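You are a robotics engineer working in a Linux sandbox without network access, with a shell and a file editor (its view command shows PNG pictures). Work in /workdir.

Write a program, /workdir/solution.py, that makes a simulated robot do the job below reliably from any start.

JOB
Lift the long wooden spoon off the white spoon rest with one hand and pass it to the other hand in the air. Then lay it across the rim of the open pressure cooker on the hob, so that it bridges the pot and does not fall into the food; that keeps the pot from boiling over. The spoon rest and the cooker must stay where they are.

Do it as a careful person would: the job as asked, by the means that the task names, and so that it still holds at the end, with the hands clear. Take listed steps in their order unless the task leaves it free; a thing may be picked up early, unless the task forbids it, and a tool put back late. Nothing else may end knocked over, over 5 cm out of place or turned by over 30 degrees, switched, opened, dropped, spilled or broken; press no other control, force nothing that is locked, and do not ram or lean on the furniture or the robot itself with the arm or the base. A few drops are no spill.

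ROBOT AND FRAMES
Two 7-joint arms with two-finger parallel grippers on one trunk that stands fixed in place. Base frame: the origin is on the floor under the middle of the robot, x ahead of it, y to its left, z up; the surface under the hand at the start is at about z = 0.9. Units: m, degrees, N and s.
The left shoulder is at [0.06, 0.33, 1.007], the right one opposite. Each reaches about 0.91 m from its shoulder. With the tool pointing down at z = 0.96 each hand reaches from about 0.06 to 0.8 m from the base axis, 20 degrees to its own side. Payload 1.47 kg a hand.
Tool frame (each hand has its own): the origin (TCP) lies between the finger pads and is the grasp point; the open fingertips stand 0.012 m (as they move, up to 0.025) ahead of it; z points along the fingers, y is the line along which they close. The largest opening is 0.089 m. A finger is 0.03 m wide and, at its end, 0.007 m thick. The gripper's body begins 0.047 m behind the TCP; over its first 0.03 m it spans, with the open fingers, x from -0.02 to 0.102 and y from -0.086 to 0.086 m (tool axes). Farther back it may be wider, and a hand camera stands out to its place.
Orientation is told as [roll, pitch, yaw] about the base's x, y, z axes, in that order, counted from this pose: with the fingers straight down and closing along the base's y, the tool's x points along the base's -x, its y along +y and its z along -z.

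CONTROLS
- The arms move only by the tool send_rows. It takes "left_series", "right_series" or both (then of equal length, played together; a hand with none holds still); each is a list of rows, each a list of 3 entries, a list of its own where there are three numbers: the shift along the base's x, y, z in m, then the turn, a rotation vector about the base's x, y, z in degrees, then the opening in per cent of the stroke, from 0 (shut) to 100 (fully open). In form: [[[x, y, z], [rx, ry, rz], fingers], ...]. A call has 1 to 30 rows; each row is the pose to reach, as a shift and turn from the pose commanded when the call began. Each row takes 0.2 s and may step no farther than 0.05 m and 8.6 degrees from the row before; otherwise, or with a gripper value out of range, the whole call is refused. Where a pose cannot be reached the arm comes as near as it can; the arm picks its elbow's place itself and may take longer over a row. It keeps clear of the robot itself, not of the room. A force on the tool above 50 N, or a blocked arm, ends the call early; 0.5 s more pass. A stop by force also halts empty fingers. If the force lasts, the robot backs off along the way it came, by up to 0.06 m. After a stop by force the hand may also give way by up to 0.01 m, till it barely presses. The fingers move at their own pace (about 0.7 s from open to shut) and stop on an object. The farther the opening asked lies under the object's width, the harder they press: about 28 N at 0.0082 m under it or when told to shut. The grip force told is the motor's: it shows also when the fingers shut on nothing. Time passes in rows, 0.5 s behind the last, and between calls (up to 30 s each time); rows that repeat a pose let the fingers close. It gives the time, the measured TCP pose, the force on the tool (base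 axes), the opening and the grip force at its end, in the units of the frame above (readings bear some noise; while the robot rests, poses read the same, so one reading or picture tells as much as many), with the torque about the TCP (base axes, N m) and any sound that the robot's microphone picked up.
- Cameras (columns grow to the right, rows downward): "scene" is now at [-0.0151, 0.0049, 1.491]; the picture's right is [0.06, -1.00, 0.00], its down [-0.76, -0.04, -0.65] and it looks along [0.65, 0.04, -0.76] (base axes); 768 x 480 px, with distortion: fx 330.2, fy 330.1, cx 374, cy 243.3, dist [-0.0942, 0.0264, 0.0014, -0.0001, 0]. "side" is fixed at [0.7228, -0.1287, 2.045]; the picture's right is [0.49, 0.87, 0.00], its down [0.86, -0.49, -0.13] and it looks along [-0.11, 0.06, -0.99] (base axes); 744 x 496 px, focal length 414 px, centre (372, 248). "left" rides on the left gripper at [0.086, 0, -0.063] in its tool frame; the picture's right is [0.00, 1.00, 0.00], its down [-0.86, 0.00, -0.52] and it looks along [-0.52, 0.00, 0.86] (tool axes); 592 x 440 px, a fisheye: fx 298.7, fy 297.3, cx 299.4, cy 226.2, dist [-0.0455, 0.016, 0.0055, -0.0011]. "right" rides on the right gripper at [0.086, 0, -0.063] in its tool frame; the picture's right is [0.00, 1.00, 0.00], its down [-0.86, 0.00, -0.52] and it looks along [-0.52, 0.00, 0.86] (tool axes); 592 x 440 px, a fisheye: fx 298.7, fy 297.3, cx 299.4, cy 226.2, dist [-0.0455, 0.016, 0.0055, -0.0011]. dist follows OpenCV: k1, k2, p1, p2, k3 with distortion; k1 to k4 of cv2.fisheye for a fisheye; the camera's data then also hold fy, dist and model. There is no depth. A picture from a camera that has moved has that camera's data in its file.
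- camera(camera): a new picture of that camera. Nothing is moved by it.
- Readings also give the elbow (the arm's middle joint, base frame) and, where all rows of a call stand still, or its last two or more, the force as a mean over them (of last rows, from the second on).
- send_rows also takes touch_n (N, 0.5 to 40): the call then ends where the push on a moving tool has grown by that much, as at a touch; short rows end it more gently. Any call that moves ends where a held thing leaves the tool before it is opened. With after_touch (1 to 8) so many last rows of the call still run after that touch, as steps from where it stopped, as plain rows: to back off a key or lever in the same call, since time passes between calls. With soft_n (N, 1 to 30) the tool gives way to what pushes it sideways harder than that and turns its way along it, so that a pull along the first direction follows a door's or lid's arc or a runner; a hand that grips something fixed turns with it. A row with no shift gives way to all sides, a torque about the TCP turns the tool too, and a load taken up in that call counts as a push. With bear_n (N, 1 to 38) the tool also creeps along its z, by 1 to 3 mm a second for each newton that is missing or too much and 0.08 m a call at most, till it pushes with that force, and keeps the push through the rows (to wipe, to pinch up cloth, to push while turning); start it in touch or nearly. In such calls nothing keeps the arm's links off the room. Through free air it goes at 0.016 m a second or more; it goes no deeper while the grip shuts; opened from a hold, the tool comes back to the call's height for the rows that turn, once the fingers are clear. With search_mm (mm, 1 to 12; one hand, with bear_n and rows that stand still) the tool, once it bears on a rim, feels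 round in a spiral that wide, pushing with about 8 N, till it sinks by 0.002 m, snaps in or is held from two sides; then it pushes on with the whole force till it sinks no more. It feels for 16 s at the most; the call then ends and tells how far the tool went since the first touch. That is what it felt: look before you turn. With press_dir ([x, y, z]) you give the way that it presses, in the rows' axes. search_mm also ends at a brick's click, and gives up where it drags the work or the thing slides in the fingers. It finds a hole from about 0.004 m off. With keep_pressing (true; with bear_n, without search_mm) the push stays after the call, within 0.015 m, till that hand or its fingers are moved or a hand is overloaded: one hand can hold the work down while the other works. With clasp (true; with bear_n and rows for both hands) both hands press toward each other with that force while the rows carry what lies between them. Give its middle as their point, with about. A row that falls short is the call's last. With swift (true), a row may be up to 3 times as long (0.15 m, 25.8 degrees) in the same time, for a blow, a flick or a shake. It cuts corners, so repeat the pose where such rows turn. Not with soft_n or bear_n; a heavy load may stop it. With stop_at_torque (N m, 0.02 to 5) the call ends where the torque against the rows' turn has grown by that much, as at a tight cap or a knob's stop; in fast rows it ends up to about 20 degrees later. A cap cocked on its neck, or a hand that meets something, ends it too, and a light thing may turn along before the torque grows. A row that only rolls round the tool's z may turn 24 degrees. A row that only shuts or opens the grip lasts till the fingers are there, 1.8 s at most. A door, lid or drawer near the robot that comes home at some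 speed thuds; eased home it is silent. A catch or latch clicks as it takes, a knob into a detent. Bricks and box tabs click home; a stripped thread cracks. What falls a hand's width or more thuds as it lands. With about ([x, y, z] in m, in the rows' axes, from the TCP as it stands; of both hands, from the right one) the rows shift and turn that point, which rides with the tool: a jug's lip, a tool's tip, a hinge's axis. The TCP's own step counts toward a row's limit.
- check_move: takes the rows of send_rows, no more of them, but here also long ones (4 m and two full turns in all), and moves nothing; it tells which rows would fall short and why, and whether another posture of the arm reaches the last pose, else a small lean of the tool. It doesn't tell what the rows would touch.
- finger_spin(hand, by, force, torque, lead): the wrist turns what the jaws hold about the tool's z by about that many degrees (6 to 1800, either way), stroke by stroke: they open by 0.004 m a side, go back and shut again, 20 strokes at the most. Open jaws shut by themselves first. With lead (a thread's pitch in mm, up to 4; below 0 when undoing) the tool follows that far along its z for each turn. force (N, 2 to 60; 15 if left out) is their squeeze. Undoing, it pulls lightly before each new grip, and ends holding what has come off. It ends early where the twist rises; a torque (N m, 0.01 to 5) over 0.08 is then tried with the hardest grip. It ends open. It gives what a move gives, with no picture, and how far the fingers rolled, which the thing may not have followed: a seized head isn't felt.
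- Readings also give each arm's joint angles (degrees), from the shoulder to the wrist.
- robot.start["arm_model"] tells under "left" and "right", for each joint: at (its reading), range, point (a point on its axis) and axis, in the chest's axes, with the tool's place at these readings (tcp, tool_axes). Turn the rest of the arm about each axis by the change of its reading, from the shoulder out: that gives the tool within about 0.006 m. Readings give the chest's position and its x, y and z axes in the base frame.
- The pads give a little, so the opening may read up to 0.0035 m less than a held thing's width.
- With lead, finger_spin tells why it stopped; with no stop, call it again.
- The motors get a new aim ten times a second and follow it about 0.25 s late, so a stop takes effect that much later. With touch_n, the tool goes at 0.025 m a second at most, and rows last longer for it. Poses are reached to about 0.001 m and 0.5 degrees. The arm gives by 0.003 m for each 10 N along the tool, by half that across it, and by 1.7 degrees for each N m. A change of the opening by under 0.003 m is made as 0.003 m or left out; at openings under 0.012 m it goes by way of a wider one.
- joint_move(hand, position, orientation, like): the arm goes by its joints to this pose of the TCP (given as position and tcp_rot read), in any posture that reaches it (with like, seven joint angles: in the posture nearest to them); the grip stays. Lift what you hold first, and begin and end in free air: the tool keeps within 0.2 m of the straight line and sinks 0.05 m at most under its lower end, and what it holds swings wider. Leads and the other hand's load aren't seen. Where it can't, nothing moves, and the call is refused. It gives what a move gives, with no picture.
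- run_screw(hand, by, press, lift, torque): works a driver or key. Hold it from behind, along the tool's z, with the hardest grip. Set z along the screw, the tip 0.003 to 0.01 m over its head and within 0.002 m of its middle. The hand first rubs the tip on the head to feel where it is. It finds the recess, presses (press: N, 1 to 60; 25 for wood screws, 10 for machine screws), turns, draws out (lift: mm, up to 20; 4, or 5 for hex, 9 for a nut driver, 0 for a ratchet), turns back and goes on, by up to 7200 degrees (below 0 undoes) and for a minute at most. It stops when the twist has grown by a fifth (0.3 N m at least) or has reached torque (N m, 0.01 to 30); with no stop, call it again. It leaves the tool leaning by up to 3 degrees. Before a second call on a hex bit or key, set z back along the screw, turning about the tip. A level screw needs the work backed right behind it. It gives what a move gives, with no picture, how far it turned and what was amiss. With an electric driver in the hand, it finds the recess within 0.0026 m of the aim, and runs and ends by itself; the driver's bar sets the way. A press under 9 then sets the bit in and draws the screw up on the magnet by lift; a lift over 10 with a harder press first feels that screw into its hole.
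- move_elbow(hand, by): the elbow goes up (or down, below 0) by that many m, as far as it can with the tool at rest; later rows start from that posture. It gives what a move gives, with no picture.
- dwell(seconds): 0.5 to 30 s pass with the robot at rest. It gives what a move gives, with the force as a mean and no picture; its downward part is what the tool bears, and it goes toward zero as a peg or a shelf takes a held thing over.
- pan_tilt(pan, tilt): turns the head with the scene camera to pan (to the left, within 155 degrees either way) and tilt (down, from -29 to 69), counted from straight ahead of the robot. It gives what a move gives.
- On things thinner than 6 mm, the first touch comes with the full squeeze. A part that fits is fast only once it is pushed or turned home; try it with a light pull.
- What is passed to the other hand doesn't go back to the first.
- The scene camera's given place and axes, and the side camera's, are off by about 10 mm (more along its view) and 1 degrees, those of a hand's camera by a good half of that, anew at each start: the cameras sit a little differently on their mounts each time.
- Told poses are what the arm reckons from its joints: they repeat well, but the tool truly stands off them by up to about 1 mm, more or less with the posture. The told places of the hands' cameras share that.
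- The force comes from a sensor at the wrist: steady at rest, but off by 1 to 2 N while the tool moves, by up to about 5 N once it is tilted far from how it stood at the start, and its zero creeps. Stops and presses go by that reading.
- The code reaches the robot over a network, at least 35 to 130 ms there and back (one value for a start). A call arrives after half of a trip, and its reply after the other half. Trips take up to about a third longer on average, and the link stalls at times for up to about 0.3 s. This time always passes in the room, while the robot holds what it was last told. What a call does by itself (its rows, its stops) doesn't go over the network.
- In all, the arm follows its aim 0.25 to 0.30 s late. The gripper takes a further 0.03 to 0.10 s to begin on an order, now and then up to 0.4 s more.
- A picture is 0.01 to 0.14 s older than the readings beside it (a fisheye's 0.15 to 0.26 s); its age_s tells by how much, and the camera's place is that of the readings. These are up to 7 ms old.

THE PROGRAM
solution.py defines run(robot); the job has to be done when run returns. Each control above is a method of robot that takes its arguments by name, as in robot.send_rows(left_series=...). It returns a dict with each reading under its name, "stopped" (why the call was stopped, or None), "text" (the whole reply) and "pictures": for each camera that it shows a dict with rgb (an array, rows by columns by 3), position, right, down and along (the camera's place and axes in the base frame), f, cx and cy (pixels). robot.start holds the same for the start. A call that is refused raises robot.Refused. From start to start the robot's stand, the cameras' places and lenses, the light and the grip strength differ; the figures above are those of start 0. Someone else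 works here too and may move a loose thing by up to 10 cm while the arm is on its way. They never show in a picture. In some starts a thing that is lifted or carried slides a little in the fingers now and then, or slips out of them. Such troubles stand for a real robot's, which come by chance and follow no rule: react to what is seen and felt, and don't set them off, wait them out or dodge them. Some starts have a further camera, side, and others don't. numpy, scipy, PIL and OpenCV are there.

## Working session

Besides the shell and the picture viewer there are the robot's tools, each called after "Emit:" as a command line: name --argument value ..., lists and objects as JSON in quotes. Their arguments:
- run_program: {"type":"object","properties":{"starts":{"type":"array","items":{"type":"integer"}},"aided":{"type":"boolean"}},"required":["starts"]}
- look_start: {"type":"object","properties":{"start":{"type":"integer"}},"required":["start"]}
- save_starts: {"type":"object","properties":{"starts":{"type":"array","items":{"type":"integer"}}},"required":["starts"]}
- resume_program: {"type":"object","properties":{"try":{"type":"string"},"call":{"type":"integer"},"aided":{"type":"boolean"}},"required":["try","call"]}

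Start 0 reads:
time_s: 0.0
left_position: [0.3676, 0.1337, 1.2]
left_tcp_rot: [-0.1, 0.0, 0.0]
left_ft_force: [0.0, 0.0, 0.0]
left_torque: [0.0, 0.0, 0.0]
left_grip_width: 0.0889
left_gripper_force: 0.1
left_joint angles: [68.1, -18.9, -26.4, 94.7, -8.4, 102.1, -138.8]
left_elbow: [0.063, 0.3851, 1.2988]
right_position: [0.3542, -0.1675, 1.2321]
right_tcp_rot: [0.0, -0.1, 0.0]
right_ft_force: [0.0, 0.0, 0.0]
right_torque: [0.0, 0.0, 0.0]
right_grip_width: 0.0889
right_gripper_force: 0.1
right_joint angles: [71.0, -22.3, -28.2, 90.6, -11.0, 108.9, -138.9]
right_elbow: [0.061, -0.4031, 1.296]
chest position: [0.0, -0.0001, 1.007]
chest axes: [[1.0, -0.0002, 0.0], [0.0002, 1.0, 0.0], [0.0, 0.0, 1.0]]
head pan, tilt: [3.3, 49.7]
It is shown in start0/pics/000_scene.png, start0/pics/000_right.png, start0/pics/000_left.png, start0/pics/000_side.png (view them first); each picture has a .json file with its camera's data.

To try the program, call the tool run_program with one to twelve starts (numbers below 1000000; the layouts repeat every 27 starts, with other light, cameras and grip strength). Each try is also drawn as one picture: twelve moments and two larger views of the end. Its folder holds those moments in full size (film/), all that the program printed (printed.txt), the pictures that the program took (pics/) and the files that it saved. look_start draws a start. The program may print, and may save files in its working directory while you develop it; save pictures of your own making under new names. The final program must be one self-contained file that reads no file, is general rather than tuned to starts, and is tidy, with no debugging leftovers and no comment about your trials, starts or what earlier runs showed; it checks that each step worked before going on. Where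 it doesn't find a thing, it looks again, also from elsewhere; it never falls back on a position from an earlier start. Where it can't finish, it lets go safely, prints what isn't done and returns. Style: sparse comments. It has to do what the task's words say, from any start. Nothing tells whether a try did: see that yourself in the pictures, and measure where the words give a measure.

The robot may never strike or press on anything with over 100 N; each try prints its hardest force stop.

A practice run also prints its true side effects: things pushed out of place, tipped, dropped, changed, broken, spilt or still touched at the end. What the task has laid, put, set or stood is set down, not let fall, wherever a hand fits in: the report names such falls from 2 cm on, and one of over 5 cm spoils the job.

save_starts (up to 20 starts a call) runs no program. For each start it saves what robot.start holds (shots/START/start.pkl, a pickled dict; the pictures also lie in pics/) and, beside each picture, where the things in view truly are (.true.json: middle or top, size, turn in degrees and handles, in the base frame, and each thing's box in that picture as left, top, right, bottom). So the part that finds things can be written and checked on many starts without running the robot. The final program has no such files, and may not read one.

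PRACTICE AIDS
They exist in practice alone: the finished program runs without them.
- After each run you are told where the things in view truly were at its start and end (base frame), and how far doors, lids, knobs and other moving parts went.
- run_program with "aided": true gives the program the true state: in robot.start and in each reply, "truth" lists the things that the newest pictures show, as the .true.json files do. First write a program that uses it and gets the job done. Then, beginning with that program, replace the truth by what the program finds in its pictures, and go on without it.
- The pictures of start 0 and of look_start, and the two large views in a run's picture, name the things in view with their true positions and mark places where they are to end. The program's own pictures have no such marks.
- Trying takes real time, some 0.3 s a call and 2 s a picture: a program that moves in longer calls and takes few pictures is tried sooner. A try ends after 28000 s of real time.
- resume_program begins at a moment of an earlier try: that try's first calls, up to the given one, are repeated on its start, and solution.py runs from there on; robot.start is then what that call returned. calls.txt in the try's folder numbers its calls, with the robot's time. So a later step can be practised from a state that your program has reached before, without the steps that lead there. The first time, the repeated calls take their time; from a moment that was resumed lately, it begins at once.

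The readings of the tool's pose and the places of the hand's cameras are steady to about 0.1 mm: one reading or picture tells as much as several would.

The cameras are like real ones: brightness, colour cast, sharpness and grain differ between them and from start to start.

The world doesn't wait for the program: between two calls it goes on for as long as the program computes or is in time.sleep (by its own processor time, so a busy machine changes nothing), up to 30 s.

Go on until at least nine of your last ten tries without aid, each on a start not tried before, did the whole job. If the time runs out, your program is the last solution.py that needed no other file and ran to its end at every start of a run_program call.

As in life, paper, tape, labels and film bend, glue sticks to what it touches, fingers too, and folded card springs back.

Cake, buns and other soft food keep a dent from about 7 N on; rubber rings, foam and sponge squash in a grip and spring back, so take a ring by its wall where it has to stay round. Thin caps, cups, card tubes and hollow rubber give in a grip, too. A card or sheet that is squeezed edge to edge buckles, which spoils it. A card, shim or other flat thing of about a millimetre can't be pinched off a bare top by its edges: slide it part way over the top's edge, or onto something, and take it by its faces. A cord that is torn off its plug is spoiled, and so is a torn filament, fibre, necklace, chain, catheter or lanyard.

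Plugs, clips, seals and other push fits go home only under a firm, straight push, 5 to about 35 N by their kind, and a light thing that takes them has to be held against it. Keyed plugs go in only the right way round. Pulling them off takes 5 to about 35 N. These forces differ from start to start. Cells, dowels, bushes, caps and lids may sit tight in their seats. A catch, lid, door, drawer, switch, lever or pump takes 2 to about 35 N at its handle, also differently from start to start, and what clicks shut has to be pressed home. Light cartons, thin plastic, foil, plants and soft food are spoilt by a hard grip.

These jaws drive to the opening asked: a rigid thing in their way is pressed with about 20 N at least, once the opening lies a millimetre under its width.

```bash
cd /workdir; ls -laR . | head -50; cat start0/pics/*.json; nproc; free -g; python3 -c "import cv2, scipy, numpy; print(cv2.__version__, scipy.__version__, numpy.__version__)"; pip list 2>/dev/null | head -80
```

```text
.:
total 16
drwxr-xr-x  4 agent agent 4096 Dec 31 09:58 .
drwxr-xr-x 22 root  root  4096 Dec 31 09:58 ..
drwxr-xr-x  2 agent agent 4096 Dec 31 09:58 pics
drwxr-xr-x  3 agent agent 4096 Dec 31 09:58 start0

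./pics:
total 8
drwxr-xr-x 2 agent agent 4096 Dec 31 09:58 .
drwxr-xr-x 4 agent agent 4096 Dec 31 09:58 ..

./start0:
total 12
drwxr-xr-x 3 agent agent 4096 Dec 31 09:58 .
drwxr-xr-x 4 agent agent 4096 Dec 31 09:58 ..
drwxr-xr-x 2 agent agent 4096 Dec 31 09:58 pics

./start0/pics:
total 1852
drwxr-xr-x 2 agent agent   4096 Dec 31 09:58 .
drwxr-xr-x 3 agent agent   4096 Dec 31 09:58 ..
-rw-r--r-- 1 agent agent    269 Jan  1  1970 000_left.json
-rw-r--r-- 1 agent agent 380150 Jan  1  1970 000_left.png
-rw-r--r-- 1 agent agent    269 Jan  1  1970 000_right.json
-rw-r--r-- 1 agent agent 340938 Jan  1  1970 000_right.png
-rw-r--r-- 1 agent agent    277 Jan  1  1970 000_scene.json
-rw-r--r-- 1 agent agent 565044 Jan  1  1970 000_scene.png
-rw-r--r-- 1 agent agent    194 Jan  1  1970 000_side.json
-rw-r--r-- 1 agent agent 579546 Jan  1  1970 000_side.png
{"position": [0.281, 0.1338, 1.2634], "right": [-0.001, 1.0, -0.0003], "down": [0.8562, 0.001, 0.5168], "along": [0.5168, 0.0002, -0.8562], "f": 298.7, "cx": 299.4, "cy": 226.2, "fy": 297.3, "dist": [-0.0455, 0.016, 0.0055, -0.0011], "model": "fisheye", "age_s": 0.186}{"position": [0.2682, -0.1673, 1.2951], "right": [-0.0009, 1.0, 0.0014], "down": [0.8555, 0.0, 0.5179], "along": [0.5179, 0.0017, -0.8555], "f": 298.7, "cx": 299.4, "cy": 226.2, "fy": 297.3, "dist": [-0.0455, 0.016, 0.0055, -0.0011], "model": "fisheye", "age_s": 0.194}{"position": [-0.0151, 0.0049, 1.491], "right": [0.0566, -0.9984, 0.0], "down": [-0.7617, -0.0432, -0.6465], "along": [0.6455, 0.0366, -0.7629], "f": 330.2, "cx": 374.0, "cy": 243.3, "fy": 330.1, "dist": [-0.0942, 0.0264, 0.0014, -0.0001, 0], "model": "radial", "age_s": 0.117}{"position": [0.7228, -0.1287, 2.045], "right": [0.4899, 0.8718, 0.0], "down": [0.8648, -0.486, -0.1265], "along": [-0.1102, 0.062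, -0.992], "f": 414.3, "cx": 372.0, "cy": 248.0, "age_s": 0.109}2
               total        used        free      shared  buff/cache   available
Mem:               3           0           3           0           0           3
Swap:              0           0           0
4.12.0 1.16.1 2.3.5
```

View /workdir/start0/pics/000_scene.png

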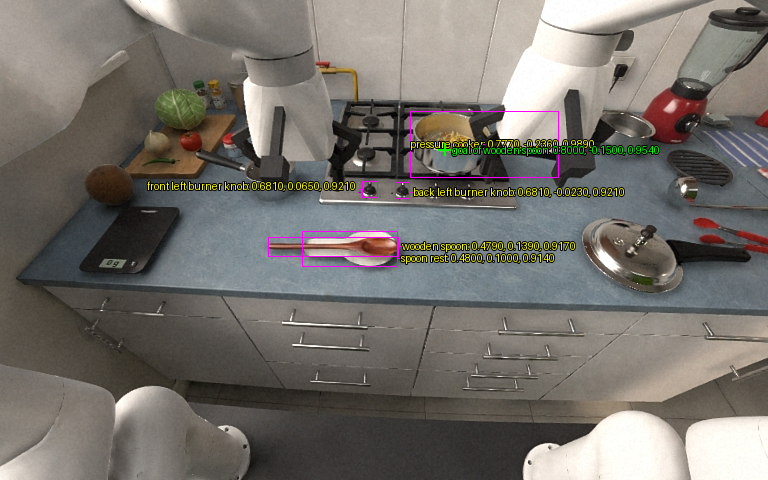

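View /workdir/start0/pics/000_right.png

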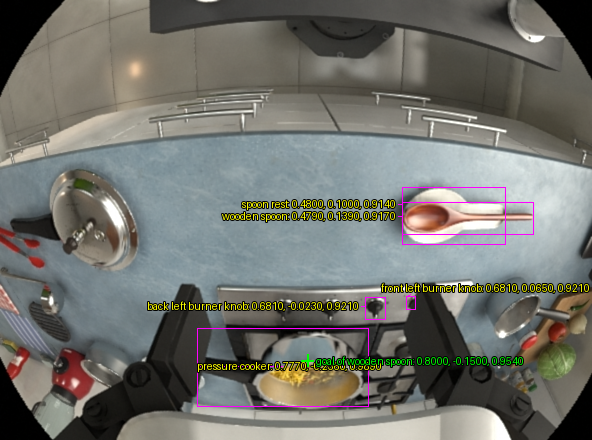

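View /workdir/start0/pics/000_left.png

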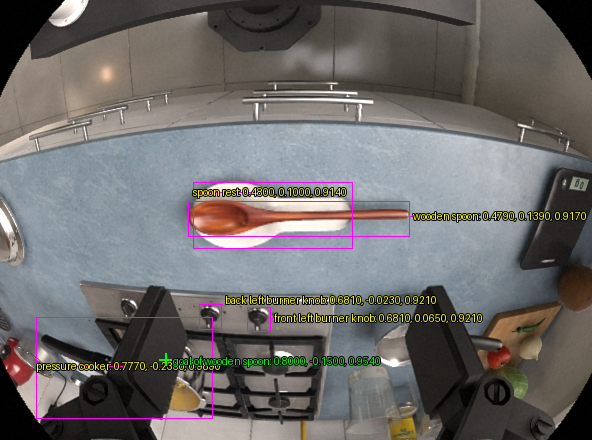

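View /workdir/start0/pics/000_side.png

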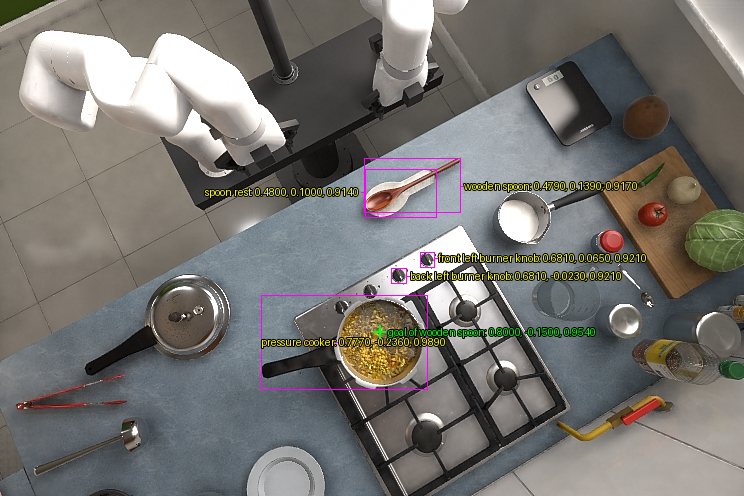

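Emit:
save_starts --starts '[0,1,2,3,4,5,6,7,8,9,10,11,12,13,14,15,16,17,18,19]'

```text
shots/0: start.pkl, pics/000_scene.true.json, pics/000_right.true.json, pics/000_left.true.json, pics/000_side.true.json
shots/1: start.pkl, pics/000_scene.true.json, pics/000_right.true.json, pics/000_left.true.json, pics/000_side.true.json
shots/2: start.pkl, pics/000_scene.true.json, pics/000_right.true.json, pics/000_left.true.json, pics/000_side.true.json
shots/3: start.pkl, pics/000_scene.true.json, pics/000_right.true.json, pics/000_left.true.json, pics/000_side.true.json
shots/4: start.pkl, pics/000_scene.true.json, pics/000_right.true.json, pics/000_left.true.json, pics/000_side.true.json
shots/5: start.pkl, pics/000_scene.true.json, pics/000_right.true.json, pics/000_left.true.json, pics/000_side.true.json
shots/6: start.pkl, pics/000_scene.true.json, pics/000_right.true.json, pics/000_left.true.json, pics/000_side.true.json
shots/7: start.pkl, pics/000_scene.true.json, pics/000_right.true.json, pics/000_left.true.json, pics/000_side.true.json
shots/8: start.pkl, pics/000_scene.true.json, pics/000_right.true.json, pics/000_left.true.json, pics/000_side.true.json
shots/9: start.pkl, pics/000_scene.true.json, pics/000_right.true.json, pics/000_left.true.json, pics/000_side.true.json
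shots/10: start.pkl, pics/000_scene.true.json, pics/000_right.true.json, pics/000_left.true.json, pics/000_side.true.json
shots/11: start.pkl, pics/000_scene.true.json, pics/000_right.true.json, pics/000_left.true.json, pics/000_side.true.json
shots/12: start.pkl, pics/000_scene.true.json, pics/000_right.true.json, pics/000_left.true.json, pics/000_side.true.json
shots/13: start.pkl, pics/000_scene.true.json, pics/000_right.true.json, pics/000_left.true.json, pics/000_side.true.json
shots/14: start.pkl, pics/000_scene.true.json, pics/000_right.true.json, pics/000_left.true.json, pics/000_side.true.json
shots/15: start.pkl, pics/000_scene.true.json, pics/000_right.true.json, pics/000_left.true.json, pics/000_side.true.json
shots/16: start.pkl, pics/000_scene.true.json, pics/000_right.true.json, pics/000_left.true.json, pics/000_side.true.json
shots/17: start.pkl, pics/000_scene.true.json, pics/000_right.true.json, pics/000_left.true.json, pics/000_side.true.json
shots/18: start.pkl, pics/000_scene.true.json, pics/000_right.true.json, pics/000_left.true.json, pics/000_side.true.json
shots/19: start.pkl, pics/000_scene.true.json, pics/000_right.true.json, pics/000_left.true.json, pics/000_side.true.json
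```

```bash
cd /workdir; ls shots shots/0 shots/0/pics; cat shots/0/pics/000_scene.true.json; echo; python3 -c "
import pickle
s=pickle.load(open('shots/0/start.pkl','rb'))
for k,v in s.items():
    if k=='pictures':
        for c,p in v.items(): print(c,{a:(b if a!='rgb' else b.shape) for a,b in p.items()})
    else: print(k,':',v)
"
```

```text
shots:
0
1
10
11
12
13
14
15
16
17
18
19
2
3
4
5
6
7
8
9

shots/0:
pics
start.pkl

shots/0/pics:
000_left.json
000_left.png
000_left.true.json
000_right.json
000_right.png
000_right.true.json
000_scene.json
000_scene.png
000_scene.true.json
000_side.json
000_side.png
000_side.true.json
{"time_s": 0.0, "things": [{"name": "wooden spoon", "centre": [0.479, 0.139, 0.917], "size": [0.306, 0.049, 0.017], "yaw": -90.0, "tilt": 8, "foot_top_z": [0.9, 0.934], "handles": [[0.48, 0.22, 0.913]], "box": [268, 237, 398, 256]}, {"name": "pressure cooker", "centre": [0.777, -0.236, 0.989], "size": [0.396, 0.214, 0.089], "yaw": -105.0, "tilt": 0, "foot_top_z": [0.945, 1.034], "handles": [[0.744, -0.358, 1.02]], "box": [410, 111, 558, 177]}, {"name": "spoon rest", "centre": [0.48, 0.1, 0.914], "size": [0.218, 0.095, 0.028], "yaw": -90.0, "tilt": 0, "foot_top_z": [0.9, 0.928], "box": [302, 231, 397, 266]}, {"name": "front left burner knob", "centre": [0.681, 0.065, 0.921], "handles": [[0.681, 0.065, 0.93]], "moves": "turns", "axis": [0.0, 0.0, 1.0], "pivot": [0.681, 0.065, 0.912], "now": 0.0, "shut_open": [0.0, 165.0], "box": [362, 181, 377, 197]}, {"name": "back left burner knob", "centre": [0.681, -0.023, 0.921], "handles": [[0.681, -0.023, 0.93]], "moves": "turns", "axis": [0.0, 0.0, 1.0], "pivot": [0.681, -0.023, 0.912], "now": 0.0, "shut_open": [0.0, 165.0], "box": [395, 182, 409, 198]}]}
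stopped : None
text : time_s: 0.0
left_position: [0.3676, 0.1337, 1.2]
left_tcp_rot: [-0.1, 0.0, 0.0]
left_ft_force: [0.0, 0.0, 0.0]
left_torque: [0.0, 0.0, 0.0]
left_grip_width: 0.0889
left_gripper_force: 0.1
left_joint angles: [68.1, -18.9, -26.4, 94.7, -8.4, 102.1, -138.8]
left_elbow: [0.063, 0.3851, 1.2988]
right_position: [0.3542, -0.1675, 1.2321]
right_tcp_rot: [0.0, -0.1, 0.0]
right_ft_force: [0.0, 0.0, 0.0]
right_torque: [0.0, 0.0, 0.0]
right_grip_width: 0.0889
right_gripper_force: 0.1
right_joint angles: [71.0, -22.3, -28.2, 90.6, -11.0, 108.9, -138.9]
right_elbow: [0.061, -0.4031, 1.296]
chest position: [0.0, -0.0001, 1.007]
chest axes: [[1.0, -0.0002, 0.0], [0.0002, 1.0, 0.0], [0.0, 0.0, 1.0]]
head pan, tilt: [3.3, 49.7]
time_s : 0.0
left_position : [0.3676, 0.1337, 1.2]
left_tcp_rot : [-0.1, 0.0, 0.0]
left_ft_force : [0.0, 0.0, 0.0]
left_torque : [0.0, 0.0, 0.0]
left_grip_width : 0.0889
left_gripper_force : 0.1
left_joint angles : [68.1, -18.9, -26.4, 94.7, -8.4, 102.1, -138.8]
left_elbow : [0.063, 0.3851, 1.2988]
right_position : [0.3542, -0.1675, 1.2321]
right_tcp_rot : [0.0, -0.1, 0.0]
right_ft_force : [0.0, 0.0, 0.0]
right_torque : [0.0, 0.0, 0.0]
right_grip_width : 0.0889
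right_gripper_force : 0.1
right_joint angles : [71.0, -22.3, -28.2, 90.6, -11.0, 108.9, -138.9]
right_elbow : [0.061, -0.4031, 1.296]
chest position : [0.0, -0.0001, 1.007]
chest axes : [[1.0, -0.0002, 0.0], [0.0002, 1.0, 0.0], [0.0, 0.0, 1.0]]
head pan, tilt : [3.3, 49.7]
scene {'position': array([-0.0151,  0.0049,  1.491 ]), 'right': array([ 0.0566, -0.9984,  0.    ]), 'down': array([-0.7617, -0.0432, -0.6465]), 'along': array([ 0.6455,  0.0366, -0.7629]), 'f': 330.2, 'cx': 374.0, 'cy': 243.3, 'fy': 330.1, 'dist': array([-0.0942,  0.0264,  0.0014, -0.0001,  0.    ]), 'model': 'radial', 'age_s': 0.117, 'rgb': (480, 768, 3)}
right {'position': array([ 0.2682, -0.1673,  1.2951]), 'right': array([-9.0e-04,  1.0e+00,  1.4e-03]), 'down': array([0.8555, 0.    , 0.5179]), 'along': array([ 0.5179,  0.0017, -0.8555]), 'f': 298.7, 'cx': 299.4, 'cy': 226.2, 'fy': 297.3, 'dist': array([-0.0455,  0.016 ,  0.0055, -0.0011]), 'model': 'fisheye', 'age_s': 0.194, 'rgb': (440, 592, 3)}
left {'position': array([0.281 , 0.1338, 1.2634]), 'right': array([-1.e-03,  1.e+00, -3.e-04]), 'down': array([0.8562, 0.001 , 0.5168]), 'along': array([ 5.168e-01,  2.000e-04, -8.562e-01]), 'f': 298.7, 'cx': 299.4, 'cy': 226.2, 'fy': 297.3, 'dist': array([-0.0455,  0.016 ,  0.0055, -0.0011]), 'model': 'fisheye', 'age_s': 0.186, 'rgb': (440, 592, 3)}
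side {'position': array([ 0.7228, -0.1287,  2.045 ]), 'right': array([0.4899, 0.8718, 0.    ]), 'down': array([ 0.8648, -0.486 , -0.1265]), 'along': array([-0.1102,  0.062 , -0.992 ]), 'f': 414.3, 'cx': 372.0, 'cy': 248.0, 'age_s': 0.109, 'rgb': (496, 744, 3)}
arm_model : {'left': {'at': [68.11, -18.87, -26.38, 94.72, -8.41, 102.11, -138.82], 'range': [[-175.0, 175.0], [-116.0, 118.0], [-175.0, 175.0], [-3.0, 181.0], [-175.0, 175.0], [-95.0, 178.0], [-175.0, 175.0]], 'point': [[0.06, 0.33, 0.0], [0.06, 0.33, 0.0], [0.0247, 0.4179, 0.2773], [0.0629, 0.3853, 0.2925], [0.3103, 0.1841, 0.4396], [0.3103, 0.1841, 0.4396], [0.3675, 0.134, 0.3427]], 'axis': [[0.0, 0.0, -1.0], [0.9279, 0.3728, 0.0], [0.1205, -0.3001, -0.9463], [0.6745, 0.7241, -0.1437], [-0.7358, 0.6436, -0.2108], [0.6585, 0.7526, -0.0007], [-0.0003, 0.0012, 1.0]], 'slides': [False, False, False, False, False, False, False], 'tcp': [0.3675, 0.1338, 0.1929], 'tool_axes': [[-1.0, 0.0001, -0.0003], [0.0001, 1.0, -0.0012], [0.0003, -0.0012, -1.0]]}, 'right': {'at': [71.04, -22.34, -28.2, 90.61, -10.98, 108.88, -138.94], 'range': [[-175.0, 175.0], [-116.0, 118.0], [-175.0, 175.0], [-3.0, 181.0], [-175.0, 175.0], [-95.0, 178.0], [-175.0, 175.0]], 'point': [[0.06, -0.33, 0.0], [0.06, -0.33, 0.0], [0.0238, -0.4353, 0.271], [0.0612, -0.4029, 0.2886], [0.2964, -0.2175, 0.4719], [0.2964, -0.2175, 0.4719], [0.3539, -0.1676, 0.375]], 'axis': [[0.0, 0.0, 1.0], [-0.9457, 0.3249, 0.0], [-0.1235, -0.3595, 0.9249], [-0.6915, 0.6997, 0.1796], [0.713, 0.6212, 0.3252], [-0.6567, 0.7541, -0.0005], [0.0016, 0.0007, -1.0]], 'slides': [False, False, False, False, False, False, False], 'tcp': [0.3541, -0.1674, 0.2252], 'tool_axes': [[-1.0, 0.0002, -0.0016], [0.0002, 1.0, 0.0007], [0.0016, 0.0007, -1.0]]}}
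```

Emit:
save_starts --starts '[20,21,22,23,24,25,26,27,28,29,30,31,32,33,34,35,36,37,38,39]'

```text
shots/20: start.pkl, pics/000_scene.true.json, pics/000_right.true.json, pics/000_left.true.json, pics/000_side.true.json
shots/21: start.pkl, pics/000_scene.true.json, pics/000_right.true.json, pics/000_left.true.json, pics/000_side.true.json
shots/22: start.pkl, pics/000_scene.true.json, pics/000_right.true.json, pics/000_left.true.json, pics/000_side.true.json
shots/23: start.pkl, pics/000_scene.true.json, pics/000_right.true.json, pics/000_left.true.json, pics/000_side.true.json
shots/24: start.pkl, pics/000_scene.true.json, pics/000_right.true.json, pics/000_left.true.json, pics/000_side.true.json
shots/25: start.pkl, pics/000_scene.true.json, pics/000_right.true.json, pics/000_left.true.json, pics/000_side.true.json
shots/26: start.pkl, pics/000_scene.true.json, pics/000_right.true.json, pics/000_left.true.json, pics/000_side.true.json
shots/27: start.pkl, pics/000_scene.true.json, pics/000_right.true.json, pics/000_left.true.json, pics/000_side.true.json
shots/28: start.pkl, pics/000_scene.true.json, pics/000_right.true.json, pics/000_left.true.json, pics/000_side.true.json
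shots/29: start.pkl, pics/000_scene.true.json, pics/000_right.true.json, pics/000_left.true.json, pics/000_side.true.json
shots/30: start.pkl, pics/000_scene.true.json, pics/000_right.true.json, pics/000_left.true.json, pics/000_side.true.json
shots/31: start.pkl, pics/000_scene.true.json, pics/000_right.true.json, pics/000_left.true.json, pics/000_side.true.json
shots/32: start.pkl, pics/000_scene.true.json, pics/000_right.true.json, pics/000_left.true.json, pics/000_side.true.json
shots/33: start.pkl, pics/000_scene.true.json, pics/000_right.true.json, pics/000_left.true.json, pics/000_side.true.json
shots/34: start.pkl, pics/000_scene.true.json, pics/000_right.true.json, pics/000_left.true.json, pics/000_side.true.json
shots/35: start.pkl, pics/000_scene.true.json, pics/000_right.true.json, pics/000_left.true.json, pics/000_side.true.json
shots/36: start.pkl, pics/000_scene.true.json, pics/000_right.true.json, pics/000_left.true.json, pics/000_side.true.json
shots/37: start.pkl, pics/000_scene.true.json, pics/000_right.true.json, pics/000_left.true.json, pics/000_side.true.json
shots/38: start.pkl, pics/000_scene.true.json, pics/000_right.true.json, pics/000_left.true.json, pics/000_side.true.json
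shots/39: start.pkl, pics/000_scene.true.json, pics/000_right.true.json, pics/000_left.true.json, pics/000_side.true.json
```

```bash
cd /workdir; cat > summ.py <<'E'
import pickle,json,glob,os,sys
for n in sorted(int(x) for x in os.listdir('shots')):
    s=pickle.load(open(f'shots/{n}/start.pkl','rb'))
    T={}
    for f in glob.glob(f'shots/{n}/pics/*.true.json'):
        for t in json.load(open(f))['things']: T[t['name']]=t
    print(n,list(s['pictures']),s['left_position'],s['right_position'],s['head pan, tilt'],s['chest position'])
    for k in ['wooden spoon','spoon rest','pressure cooker']:
        t=T.get(k)
        if t: print('   ',k,t['centre'],t['size'],t['yaw'],t['tilt'],t['foot_top_z'],t.get('handles'))
    print('   ',[k for k in T if k not in ['wooden spoon','spoon rest','pressure cooker'] and 'knob' not in k])
E
python3 summ.py
```

```text
0 ['scene', 'right', 'left', 'side'] [0.3676, 0.1337, 1.2] [0.3542, -0.1675, 1.2321] [3.3, 49.7] [0.0, -0.0001, 1.007]
    wooden spoon [0.479, 0.139, 0.917] [0.306, 0.049, 0.017] -90.0 8 [0.9, 0.934] [[0.48, 0.22, 0.913]]
    spoon rest [0.48, 0.1, 0.914] [0.218, 0.095, 0.028] -90.0 0 [0.9, 0.928] None
    pressure cooker [0.777, -0.236, 0.989] [0.396, 0.214, 0.089] -105.0 0 [0.945, 1.034] [[0.744, -0.358, 1.02]]
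    []
1 ['scene', 'right', 'left', 'side'] [0.3746, 0.1149, 1.2157] [0.3527, -0.1688, 1.2308] [-9.0, 36.3] [0.0001, 0.0001, 1.0072]
    wooden spoon [0.379, 0.139, 0.917] [0.306, 0.049, 0.017] -90.0 8 [0.9, 0.934] [[0.38, 0.22, 0.913]]
    spoon rest [0.38, 0.1, 0.914] [0.218, 0.095, 0.028] -90.0 0 [0.9, 0.928] None
    pressure cooker [0.677, -0.236, 0.989] [0.396, 0.214, 0.089] -105.0 0 [0.945, 1.034] [[0.644, -0.358, 1.02]]
    ['milk pan']
2 ['scene', 'right', 'left', 'side'] [0.3646, 0.1431, 1.1909] [0.3522, -0.1712, 1.2547] [-2.1, 45.5] [-0.0001, -0.0001, 1.007]
    wooden spoon [0.429, 0.139, 0.917] [0.306, 0.049, 0.017] -90.0 8 [0.9, 0.934] [[0.43, 0.22, 0.913]]
    spoon rest [0.43, 0.1, 0.914] [0.218, 0.095, 0.028] -90.0 0 [0.9, 0.928] None
    pressure cooker [0.727, -0.236, 0.989] [0.396, 0.214, 0.089] -105.0 0 [0.945, 1.034] [[0.694, -0.358, 1.02]]
    ['top pan unit pan drawer']
3 ['scene', 'right', 'left', 'side'] [0.3533, 0.1691, 1.2008] [0.3041, -0.1009, 1.2557] [-3.4, 32.4] [0.0, -0.0, 1.0071]
    wooden spoon [0.479, 0.139, 0.917] [0.306, 0.049, 0.017] -90.0 8 [0.9, 0.934] [[0.48, 0.22, 0.913]]
    spoon rest [0.48, 0.1, 0.914] [0.218, 0.095, 0.028] -90.0 0 [0.9, 0.928] None
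    pressure cooker [0.777, -0.236, 0.989] [0.396, 0.214, 0.089] -105.0 0 [0.945, 1.034] [[0.744, -0.358, 1.02]]
    []
4 ['scene', 'right', 'left', 'side'] [0.3535, 0.1678, 1.2521] [0.3702, -0.1275, 1.2224] [-2.5, 38.1] [-0.0001, 0.0, 1.007]
    wooden spoon [0.379, 0.139, 0.917] [0.306, 0.049, 0.017] -90.0 8 [0.9, 0.934] [[0.38, 0.22, 0.913]]
    spoon rest [0.38, 0.1, 0.914] [0.218, 0.095, 0.028] -90.0 0 [0.9, 0.928] None
    pressure cooker [0.677, -0.236, 0.989] [0.396, 0.214, 0.089] -105.0 0 [0.945, 1.034] [[0.644, -0.358, 1.02]]
    []
5 ['scene', 'right', 'left', 'side'] [0.3487, 0.177, 1.2193] [0.3712, -0.1259, 1.2006] [2.6, 45.9] [0.0001, 0.0, 1.0071]
    wooden spoon [0.429, 0.139, 0.917] [0.306, 0.049, 0.017] -90.0 8 [0.9, 0.934] [[0.43, 0.22, 0.913]]
    spoon rest [0.43, 0.1, 0.914] [0.218, 0.095, 0.028] -90.0 0 [0.9, 0.928] None
    pressure cooker [0.727, -0.236, 0.989] [0.396, 0.214, 0.089] -105.0 0 [0.945, 1.034] [[0.694, -0.358, 1.02]]
    []
6 ['scene', 'right', 'left', 'side'] [0.3076, 0.0893, 1.2503] [0.2877, -0.1419, 1.2807] [-3.9, 37.2] [-0.0, -0.0001, 1.007]
    wooden spoon [0.479, 0.139, 0.917] [0.306, 0.049, 0.017] -90.0 8 [0.9, 0.934] [[0.48, 0.22, 0.913]]
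    spoon rest [0.48, 0.1, 0.914] [0.218, 0.095, 0.028] -90.0 0 [0.9, 0.928] None
    pressure cooker [0.777, -0.236, 0.989] [0.396, 0.214, 0.089] -105.0 0 [0.945, 1.034] [[0.744, -0.358, 1.02]]
    []
7 ['scene', 'right', 'left', 'side'] [0.3679, 0.1343, 1.2517] [0.3689, -0.1311, 1.2093] [-3.5, 40.4] [0.0002, -0.0001, 1.0072]
    wooden spoon [0.379, 0.139, 0.917] [0.306, 0.049, 0.017] -90.0 8 [0.9, 0.934] [[0.38, 0.22, 0.913]]
    spoon rest [0.38, 0.1, 0.914] [0.218, 0.095, 0.028] -90.0 0 [0.9, 0.928] None
    pressure cooker [0.677, -0.236, 0.989] [0.396, 0.214, 0.089] -105.0 0 [0.945, 1.034] [[0.644, -0.358, 1.02]]
    []
8 ['scene', 'right', 'left', 'side'] [0.366, 0.1396, 1.2264] [0.3543, -0.1676, 1.227] [-13.5, 46.3] [0.0, -0.0001, 1.007]
    wooden spoon [0.429, 0.139, 0.917] [0.306, 0.049, 0.017] -90.0 8 [0.9, 0.934] [[0.43, 0.22, 0.913]]
    spoon rest [0.43, 0.1, 0.914] [0.218, 0.095, 0.028] -90.0 0 [0.9, 0.928] None
    pressure cooker [0.727, -0.236, 0.989] [0.396, 0.214, 0.089] -105.0 0 [0.945, 1.034] [[0.694, -0.358, 1.02]]
    []
9 ['scene', 'right', 'left', 'side'] [0.3035, 0.1025, 1.2696] [0.3488, -0.178, 1.2696] [-5.5, 37.9] [0.0001, -0.0001, 1.007]
    wooden spoon [0.479, 0.139, 0.917] [0.306, 0.049, 0.017] -90.0 8 [0.9, 0.934] [[0.48, 0.22, 0.913]]
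    spoon rest [0.48, 0.1, 0.914] [0.218, 0.095, 0.028] -90.0 0 [0.9, 0.928] None
    pressure cooker [0.777, -0.236, 0.989] [0.396, 0.214, 0.089] -105.0 0 [0.945, 1.034] [[0.744, -0.358, 1.02]]
    []
10 ['scene', 'right', 'left', 'side'] [0.355, 0.1661, 1.1793] [0.3628, -0.1479, 1.1961] [-13.7, 42.0] [0.0001, 0.0, 1.0071]
    wooden spoon [0.379, 0.139, 0.917] [0.306, 0.049, 0.017] -90.0 8 [0.9, 0.934] [[0.38, 0.22, 0.913]]
    spoon rest [0.38, 0.1, 0.914] [0.218, 0.095, 0.028] -90.0 0 [0.9, 0.928] None
    pressure cooker [0.677, -0.236, 0.989] [0.396, 0.214, 0.089] -105.0 0 [0.945, 1.034] [[0.644, -0.358, 1.02]]
    ['milk pan', 'top pan unit pan drawer']
11 ['scene', 'right', 'left', 'side'] [0.3539, 0.1677, 1.2299] [0.3489, -0.1764, 1.2206] [-15.8, 45.8] [0.0002, 0.0, 1.007]
    wooden spoon [0.429, 0.139, 0.917] [0.306, 0.049, 0.017] -90.0 8 [0.9, 0.934] [[0.43, 0.22, 0.913]]
    spoon rest [0.43, 0.1, 0.914] [0.218, 0.095, 0.028] -90.0 0 [0.9, 0.928] None
    pressure cooker [0.727, -0.236, 0.989] [0.396, 0.214, 0.089] -105.0 0 [0.945, 1.034] [[0.694, -0.358, 1.02]]
    []
12 ['scene', 'right', 'left', 'side'] [0.2914, 0.1335, 1.2773] [0.3603, -0.1543, 1.2125] [-9.4, 41.3] [-0.0001, 0.0001, 1.0071]
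    wooden spoon [0.479, 0.139, 0.917] [0.306, 0.049, 0.017] -90.0 8 [0.9, 0.934] [[0.48, 0.22, 0.913]]
    spoon rest [0.48, 0.1, 0.914] [0.218, 0.095, 0.028] -90.0 0 [0.9, 0.928] None
    pressure cooker [0.777, -0.236, 0.989] [0.396, 0.214, 0.089] -105.0 0 [0.945, 1.034] [[0.744, -0.358, 1.02]]
    []
13 ['scene', 'right', 'left', 'side'] [0.3491, 0.1772, 1.255] [0.3706, -0.1261, 1.2057] [-7.6, 52.4] [0.0003, 0.0001, 1.0071]
    wooden spoon [0.379, 0.139, 0.917] [0.306, 0.049, 0.017] -90.0 8 [0.9, 0.934] [[0.38, 0.22, 0.913]]
    spoon rest [0.38, 0.1, 0.914] [0.218, 0.095, 0.028] -90.0 0 [0.9, 0.928] None
    pressure cooker [0.677, -0.236, 0.989] [0.396, 0.214, 0.089] -105.0 0 [0.945, 1.034] [[0.644, -0.358, 1.02]]
    []
14 ['scene', 'right', 'left', 'side'] [0.3599, 0.1547, 1.1809] [0.3647, -0.144, 1.1832] [0.3, 37.3] [-0.0, 0.0, 1.0069]
    wooden spoon [0.429, 0.139, 0.917] [0.306, 0.049, 0.017] -90.0 8 [0.9, 0.934] [[0.43, 0.22, 0.913]]
    spoon rest [0.43, 0.1, 0.914] [0.218, 0.095, 0.028] -90.0 0 [0.9, 0.928] None
    pressure cooker [0.727, -0.236, 0.989] [0.396, 0.214, 0.089] -105.0 0 [0.945, 1.034] [[0.694, -0.358, 1.02]]
    ['top pan unit pan drawer', 'milk pan']
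15 ['scene', 'right', 'left', 'side'] [0.3523, 0.1714, 1.2416] [0.3628, -0.1479, 1.2217] [-7.8, 44.1] [-0.0001, -0.0001, 1.0071]
    wooden spoon [0.479, 0.139, 0.917] [0.306, 0.049, 0.017] -90.0 8 [0.9, 0.934] [[0.48, 0.22, 0.913]]
    spoon rest [0.48, 0.1, 0.914] [0.218, 0.095, 0.028] -90.0 0 [0.9, 0.928] None
    pressure cooker [0.777, -0.236, 0.989] [0.396, 0.214, 0.089] -105.0 0 [0.945, 1.034] [[0.744, -0.358, 1.02]]
    []
16 ['scene', 'right', 'left', 'side'] [0.2984, 0.1145, 1.2615] [0.3704, -0.1253, 1.2029] [-15.5, 48.5] [-0.0002, 0.0001, 1.007]
    wooden spoon [0.379, 0.139, 0.917] [0.306, 0.049, 0.017] -90.0 8 [0.9, 0.934] [[0.38, 0.22, 0.913]]
    spoon rest [0.38, 0.1, 0.914] [0.218, 0.095, 0.028] -90.0 0 [0.9, 0.928] None
    pressure cooker [0.677, -0.236, 0.989] [0.396, 0.214, 0.089] -105.0 0 [0.945, 1.034] [[0.644, -0.358, 1.02]]
    []
17 ['scene', 'right', 'left', 'side'] [0.3545, 0.1658, 1.2089] [0.3571, -0.1608, 1.2085] [1.6, 40.8] [-0.0, -0.0001, 1.007]
    wooden spoon [0.429, 0.139, 0.917] [0.306, 0.049, 0.017] -90.0 8 [0.9, 0.934] [[0.43, 0.22, 0.913]]
    spoon rest [0.43, 0.1, 0.914] [0.218, 0.095, 0.028] -90.0 0 [0.9, 0.928] None
    pressure cooker [0.727, -0.236, 0.989] [0.396, 0.214, 0.089] -105.0 0 [0.945, 1.034] [[0.694, -0.358, 1.02]]
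    []
18 ['scene', 'right', 'left', 'side'] [0.3476, 0.1794, 1.2553] [0.3596, -0.1541, 1.2549] [4.1, 38.5] [0.0001, 0.0, 1.0069]
    wooden spoon [0.479, 0.139, 0.917] [0.306, 0.049, 0.017] -90.0 8 [0.9, 0.934] [[0.48, 0.22, 0.913]]
    spoon rest [0.48, 0.1, 0.914] [0.218, 0.095, 0.028] -90.0 0 [0.9, 0.928] None
    pressure cooker [0.777, -0.236, 0.989] [0.396, 0.214, 0.089] -105.0 0 [0.945, 1.034] [[0.744, -0.358, 1.02]]
    []
19 ['scene', 'right', 'left', 'side'] [0.3735, 0.1197, 1.2057] [0.3628, -0.1472, 1.211] [3.5, 44.3] [-0.0, 0.0001, 1.0071]
    wooden spoon [0.379, 0.139, 0.917] [0.306, 0.049, 0.017] -90.0 8 [0.9, 0.934] [[0.38, 0.22, 0.913]]
    spoon rest [0.38, 0.1, 0.914] [0.218, 0.095, 0.028] -90.0 0 [0.9, 0.928] None
    pressure cooker [0.677, -0.236, 0.989] [0.396, 0.214, 0.089] -105.0 0 [0.945, 1.034] [[0.644, -0.358, 1.02]]
    ['milk pan', 'top pan unit pan drawer']
20 ['scene', 'right', 'left', 'side'] [0.3657, 0.1389, 1.2315] [0.2801, -0.1555, 1.2789] [-9.6, 49.5] [0.0001, -0.0, 1.007]
    wooden spoon [0.429, 0.139, 0.917] [0.306, 0.049, 0.017] -90.0 8 [0.9, 0.934] [[0.43, 0.22, 0.913]]
    spoon rest [0.43, 0.1, 0.914] [0.218, 0.095, 0.028] -90.0 0 [0.9, 0.928] None
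    pressure cooker [0.727, -0.236, 0.989] [0.396, 0.214, 0.089] -105.0 0 [0.945, 1.034] [[0.694, -0.358, 1.02]]
    []
21 ['scene', 'right', 'left', 'side'] [0.367, 0.1364, 1.221] [0.3019, -0.1091, 1.2654] [-3.0, 39.0] [-0.0, 0.0001, 1.0071]
    wooden spoon [0.379, 0.139, 0.917] [0.306, 0.049, 0.017] -90.0 8 [0.9, 0.934] [[0.38, 0.22, 0.913]]
    spoon rest [0.38, 0.1, 0.914] [0.218, 0.095, 0.028] -90.0 0 [0.9, 0.928] None
    pressure cooker [0.677, -0.236, 0.989] [0.396, 0.214, 0.089] -105.0 0 [0.945, 1.034] [[0.644, -0.358, 1.02]]
    ['milk pan']
22 ['scene', 'right', 'left', 'side'] [0.3497, 0.1771, 1.2428] [0.354, -0.1676, 1.2452] [5.7, 40.4] [0.0, -0.0001, 1.007]
    wooden spoon [0.429, 0.139, 0.917] [0.306, 0.049, 0.017] -90.0 8 [0.9, 0.934] [[0.43, 0.22, 0.913]]
    spoon rest [0.43, 0.1, 0.914] [0.218, 0.095, 0.028] -90.0 0 [0.9, 0.928] None
    pressure cooker [0.727, -0.236, 0.989] [0.396, 0.214, 0.089] -105.0 0 [0.945, 1.034] [[0.694, -0.358, 1.02]]
    []
23 ['scene', 'right', 'left', 'side'] [0.3616, 0.1515, 1.2418] [0.3697, -0.1302, 1.2206] [-14.6, 48.5] [-0.0, -0.0, 1.007]
    wooden spoon [0.379, 0.139, 0.917] [0.306, 0.049, 0.017] -90.0 8 [0.9, 0.934] [[0.38, 0.22, 0.913]]
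    spoon rest [0.38, 0.1, 0.914] [0.218, 0.095, 0.028] -90.0 0 [0.9, 0.928] None
    pressure cooker [0.677, -0.236, 0.989] [0.396, 0.214, 0.089] -105.0 0 [0.945, 1.034] [[0.644, -0.358, 1.02]]
    []
24 ['scene', 'right', 'left', 'side'] [0.3692, 0.132, 1.2166] [0.3406, -0.1934, 1.1909] [3.3, 53.6] [0.0, 0.0, 1.007]
    wooden spoon [0.429, 0.139, 0.917] [0.306, 0.049, 0.017] -90.0 8 [0.9, 0.934] [[0.43, 0.22, 0.913]]
    spoon rest [0.43, 0.1, 0.914] [0.218, 0.095, 0.028] -90.0 0 [0.9, 0.928] None
    pressure cooker [0.727, -0.236, 0.989] [0.396, 0.214, 0.089] -105.0 0 [0.945, 1.034] [[0.694, -0.358, 1.02]]
    ['whistle weight']
25 ['scene', 'right', 'left', 'side'] [0.3642, 0.1444, 1.2377] [0.3479, -0.1792, 1.2441] [-14.8, 50.3] [-0.0002, 0.0, 1.0069]
    wooden spoon [0.429, 0.139, 0.917] [0.306, 0.049, 0.017] -90.0 8 [0.9, 0.934] [[0.43, 0.22, 0.913]]
    spoon rest [0.43, 0.1, 0.914] [0.218, 0.095, 0.028] -90.0 0 [0.9, 0.928] None
    pressure cooker [0.727, -0.236, 0.989] [0.396, 0.214, 0.089] -105.0 0 [0.945, 1.034] [[0.694, -0.358, 1.02]]
    []
26 ['scene', 'right', 'left', 'side'] [0.3526, 0.1711, 1.2073] [0.3672, -0.1378, 1.2056] [-6.3, 35.4] [0.0001, 0.0001, 1.0068]
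    wooden spoon [0.429, 0.139, 0.917] [0.306, 0.049, 0.017] -90.0 8 [0.9, 0.934] [[0.43, 0.22, 0.913]]
    spoon rest [0.43, 0.1, 0.914] [0.218, 0.095, 0.028] -90.0 0 [0.9, 0.928] None
    pressure cooker [0.727, -0.236, 0.989] [0.396, 0.214, 0.089] -105.0 0 [0.945, 1.034] [[0.694, -0.358, 1.02]]
    []
27 ['scene', 'right', 'left', 'side'] [0.3671, 0.1363, 1.2161] [0.3553, -0.1646, 1.2329] [-12.2, 34.1] [-0.0001, 0.0001, 1.0072]
    wooden spoon [0.479, 0.139, 0.917] [0.306, 0.049, 0.017] -90.0 8 [0.9, 0.934] [[0.48, 0.22, 0.913]]
    spoon rest [0.48, 0.1, 0.914] [0.218, 0.095, 0.028] -90.0 0 [0.9, 0.928] None
    pressure cooker [0.777, -0.236, 0.989] [0.396, 0.214, 0.089] -105.0 0 [0.945, 1.034] [[0.744, -0.358, 1.02]]
    []
28 ['scene', 'right', 'left', 'side'] [0.3688, 0.1326, 1.1784] [0.3518, -0.1714, 1.2614] [4.1, 56.2] [-0.0, -0.0001, 1.0071]
    wooden spoon [0.379, 0.139, 0.917] [0.306, 0.049, 0.017] -90.0 8 [0.9, 0.934] [[0.38, 0.22, 0.913]]
    spoon rest [0.38, 0.1, 0.914] [0.218, 0.095, 0.028] -90.0 0 [0.9, 0.928] None
    pressure cooker [0.677, -0.236, 0.989] [0.396, 0.214, 0.089] -105.0 0 [0.945, 1.034] [[0.644, -0.358, 1.02]]
    ['top pan unit pan drawer', 'milk pan']
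29 ['scene', 'right', 'left', 'side'] [0.3611, 0.1524, 1.1914] [0.2915, -0.1322, 1.2751] [5.7, 49.3] [0.0, -0.0002, 1.0069]
    wooden spoon [0.429, 0.139, 0.917] [0.306, 0.049, 0.017] -90.0 8 [0.9, 0.934] [[0.43, 0.22, 0.913]]
    spoon rest [0.43, 0.1, 0.914] [0.218, 0.095, 0.028] -90.0 0 [0.9, 0.928] None
    pressure cooker [0.727, -0.236, 0.989] [0.396, 0.214, 0.089] -105.0 0 [0.945, 1.034] [[0.694, -0.358, 1.02]]
    ['top pan unit pan drawer']
30 ['scene', 'right', 'left', 'side'] [0.2872, 0.1419, 1.2776] [0.3645, -0.1432, 1.2093] [-0.1, 46.1] [0.0001, 0.0, 1.007]
    wooden spoon [0.479, 0.139, 0.917] [0.306, 0.049, 0.017] -90.0 8 [0.9, 0.934] [[0.48, 0.22, 0.913]]
    spoon rest [0.48, 0.1, 0.914] [0.218, 0.095, 0.028] -90.0 0 [0.9, 0.928] None
    pressure cooker [0.777, -0.236, 0.989] [0.396, 0.214, 0.089] -105.0 0 [0.945, 1.034] [[0.744, -0.358, 1.02]]
    []
31 ['scene', 'right', 'left', 'side'] [0.3655, 0.1393, 1.1815] [0.3405, -0.1929, 1.2465] [-5.2, 47.0] [0.0001, -0.0001, 1.007]
    wooden spoon [0.379, 0.139, 0.917] [0.306, 0.049, 0.017] -90.0 8 [0.9, 0.934] [[0.38, 0.22, 0.913]]
    spoon rest [0.38, 0.1, 0.914] [0.218, 0.095, 0.028] -90.0 0 [0.9, 0.928] None
    pressure cooker [0.677, -0.236, 0.989] [0.396, 0.214, 0.089] -105.0 0 [0.945, 1.034] [[0.644, -0.358, 1.02]]
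    ['milk pan', 'top pan unit pan drawer']
32 ['scene', 'right', 'left', 'side'] [0.2979, 0.1179, 1.2739] [0.3565, -0.1616, 1.2408] [-6.4, 44.4] [-0.0001, -0.0, 1.007]
    wooden spoon [0.429, 0.139, 0.917] [0.306, 0.049, 0.017] -90.0 8 [0.9, 0.934] [[0.43, 0.22, 0.913]]
    spoon rest [0.43, 0.1, 0.914] [0.218, 0.095, 0.028] -90.0 0 [0.9, 0.928] None
    pressure cooker [0.727, -0.236, 0.989] [0.396, 0.214, 0.089] -105.0 0 [0.945, 1.034] [[0.694, -0.358, 1.02]]
    []
33 ['scene', 'right', 'left', 'side'] [0.3687, 0.1315, 1.2166] [0.3474, -0.1805, 1.1924] [-14.1, 45.0] [-0.0001, 0.0, 1.0069]
    wooden spoon [0.479, 0.139, 0.917] [0.306, 0.049, 0.017] -90.0 8 [0.9, 0.934] [[0.48, 0.22, 0.913]]
    spoon rest [0.48, 0.1, 0.914] [0.218, 0.095, 0.028] -90.0 0 [0.9, 0.928] None
    pressure cooker [0.777, -0.236, 0.989] [0.396, 0.214, 0.089] -105.0 0 [0.945, 1.034] [[0.744, -0.358, 1.02]]
    []
34 ['scene', 'right', 'left', 'side'] [0.3505, 0.1755, 1.2569] [0.3648, -0.1418, 1.1839] [-3.6, 42.4] [0.0002, -0.0, 1.0069]
    wooden spoon [0.379, 0.139, 0.917] [0.306, 0.049, 0.017] -90.0 8 [0.9, 0.934] [[0.38, 0.22, 0.913]]
    spoon rest [0.38, 0.1, 0.914] [0.218, 0.095, 0.028] -90.0 0 [0.9, 0.928] None
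    pressure cooker [0.677, -0.236, 0.989] [0.396, 0.214, 0.089] -105.0 0 [0.945, 1.034] [[0.644, -0.358, 1.02]]
    []
35 ['scene', 'right', 'left', 'side'] [0.3609, 0.1517, 1.1938] [0.3024, -0.1068, 1.2594] [-7.6, 34.3] [0.0, 0.0, 1.007]
    wooden spoon [0.429, 0.139, 0.917] [0.306, 0.049, 0.017] -90.0 8 [0.9, 0.934] [[0.43, 0.22, 0.913]]
    spoon rest [0.43, 0.1, 0.914] [0.218, 0.095, 0.028] -90.0 0 [0.9, 0.928] None
    pressure cooker [0.727, -0.236, 0.989] [0.396, 0.214, 0.089] -105.0 0 [0.945, 1.034] [[0.694, -0.358, 1.02]]
    []
36 ['scene', 'right', 'left', 'side'] [0.3506, 0.1742, 1.2652] [0.3537, -0.167, 1.2024] [1.2, 47.4] [0.0001, -0.0001, 1.007]
    wooden spoon [0.479, 0.139, 0.917] [0.306, 0.049, 0.017] -90.0 8 [0.9, 0.934] [[0.48, 0.22, 0.913]]
    spoon rest [0.48, 0.1, 0.914] [0.218, 0.095, 0.028] -90.0 0 [0.9, 0.928] None
    pressure cooker [0.777, -0.236, 0.989] [0.396, 0.214, 0.089] -105.0 0 [0.945, 1.034] [[0.744, -0.358, 1.02]]
    []
37 ['scene', 'right', 'left', 'side'] [0.2974, 0.1176, 1.2741] [0.3452, -0.1855, 1.2361] [-15.9, 53.3] [0.0001, -0.0001, 1.007]
    wooden spoon [0.379, 0.139, 0.917] [0.306, 0.049, 0.017] -90.0 8 [0.9, 0.934] [[0.38, 0.22, 0.913]]
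    spoon rest [0.38, 0.1, 0.914] [0.218, 0.095, 0.028] -90.0 0 [0.9, 0.928] None
    pressure cooker [0.677, -0.236, 0.989] [0.396, 0.214, 0.089] -105.0 0 [0.945, 1.034] [[0.644, -0.358, 1.02]]
    []
38 ['scene', 'right', 'left', 'side'] [0.3719, 0.123, 1.2423] [0.3711, -0.125, 1.1963] [-7.2, 51.4] [0.0001, -0.0, 1.0068]
    wooden spoon [0.429, 0.139, 0.917] [0.306, 0.049, 0.017] -90.0 8 [0.9, 0.934] [[0.43, 0.22, 0.913]]
    spoon rest [0.43, 0.1, 0.914] [0.218, 0.095, 0.028] -90.0 0 [0.9, 0.928] None
    pressure cooker [0.727, -0.236, 0.989] [0.396, 0.214, 0.089] -105.0 0 [0.945, 1.034] [[0.694, -0.358, 1.02]]
    []
39 ['scene', 'right', 'left', 'side'] [0.3679, 0.1317, 1.2334] [0.3566, -0.1621, 1.1843] [-0.2, 35.8] [0.0, 0.0001, 1.007]
    wooden spoon [0.479, 0.139, 0.917] [0.306, 0.049, 0.017] -90.0 8 [0.9, 0.934] [[0.48, 0.22, 0.913]]
    spoon rest [0.48, 0.1, 0.914] [0.218, 0.095, 0.028] -90.0 0 [0.9, 0.928] None
    pressure cooker [0.777, -0.236, 0.989] [0.396, 0.214, 0.089] -105.0 0 [0.945, 1.034] [[0.744, -0.358, 1.02]]
    []
```

```bash
cd /workdir; mkdir -p v; cat > mont.py <<'E'
import cv2,numpy as np,sys
def mont(files,cols,out,scale=1.0,labels=None):
    ims=[cv2.imread(f) if isinstance(f,str) else f for f in files]
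    ims=[cv2.resize(i,None,fx=scale,fy=scale,interpolation=cv2.INTER_AREA if scale<1 else cv2.INTER_CUBIC) for i in ims]
    h=max(i.shape[0] for i in ims);w=max(i.shape[1] for i in ims)
    rows=(len(ims)+cols-1)//cols
    M=np.zeros((rows*h,cols*w,3),np.uint8)
    for k,i in enumerate(ims):
        r,c=divmod(k,cols)
        i=i.copy()
        if labels: cv2.putText(i,str(labels[k]),(4,16),0,0.5,(0,255,0),1)
        M[r*h:r*h+i.shape[0],c*w:c*w+i.shape[1]]=i
    cv2.imwrite(out,M)
E
python3 -c "
from mont import mont
r=range(1,13)
mont([f'shots/{n}/pics/000_scene.png' for n in r],3,'v/m1.png',0.75,list(r))
mont([f'shots/{n}/pics/000_left.png' for n in r],4,'v/m2.png',0.75,list(r))
"
```

```text
(no output)
```

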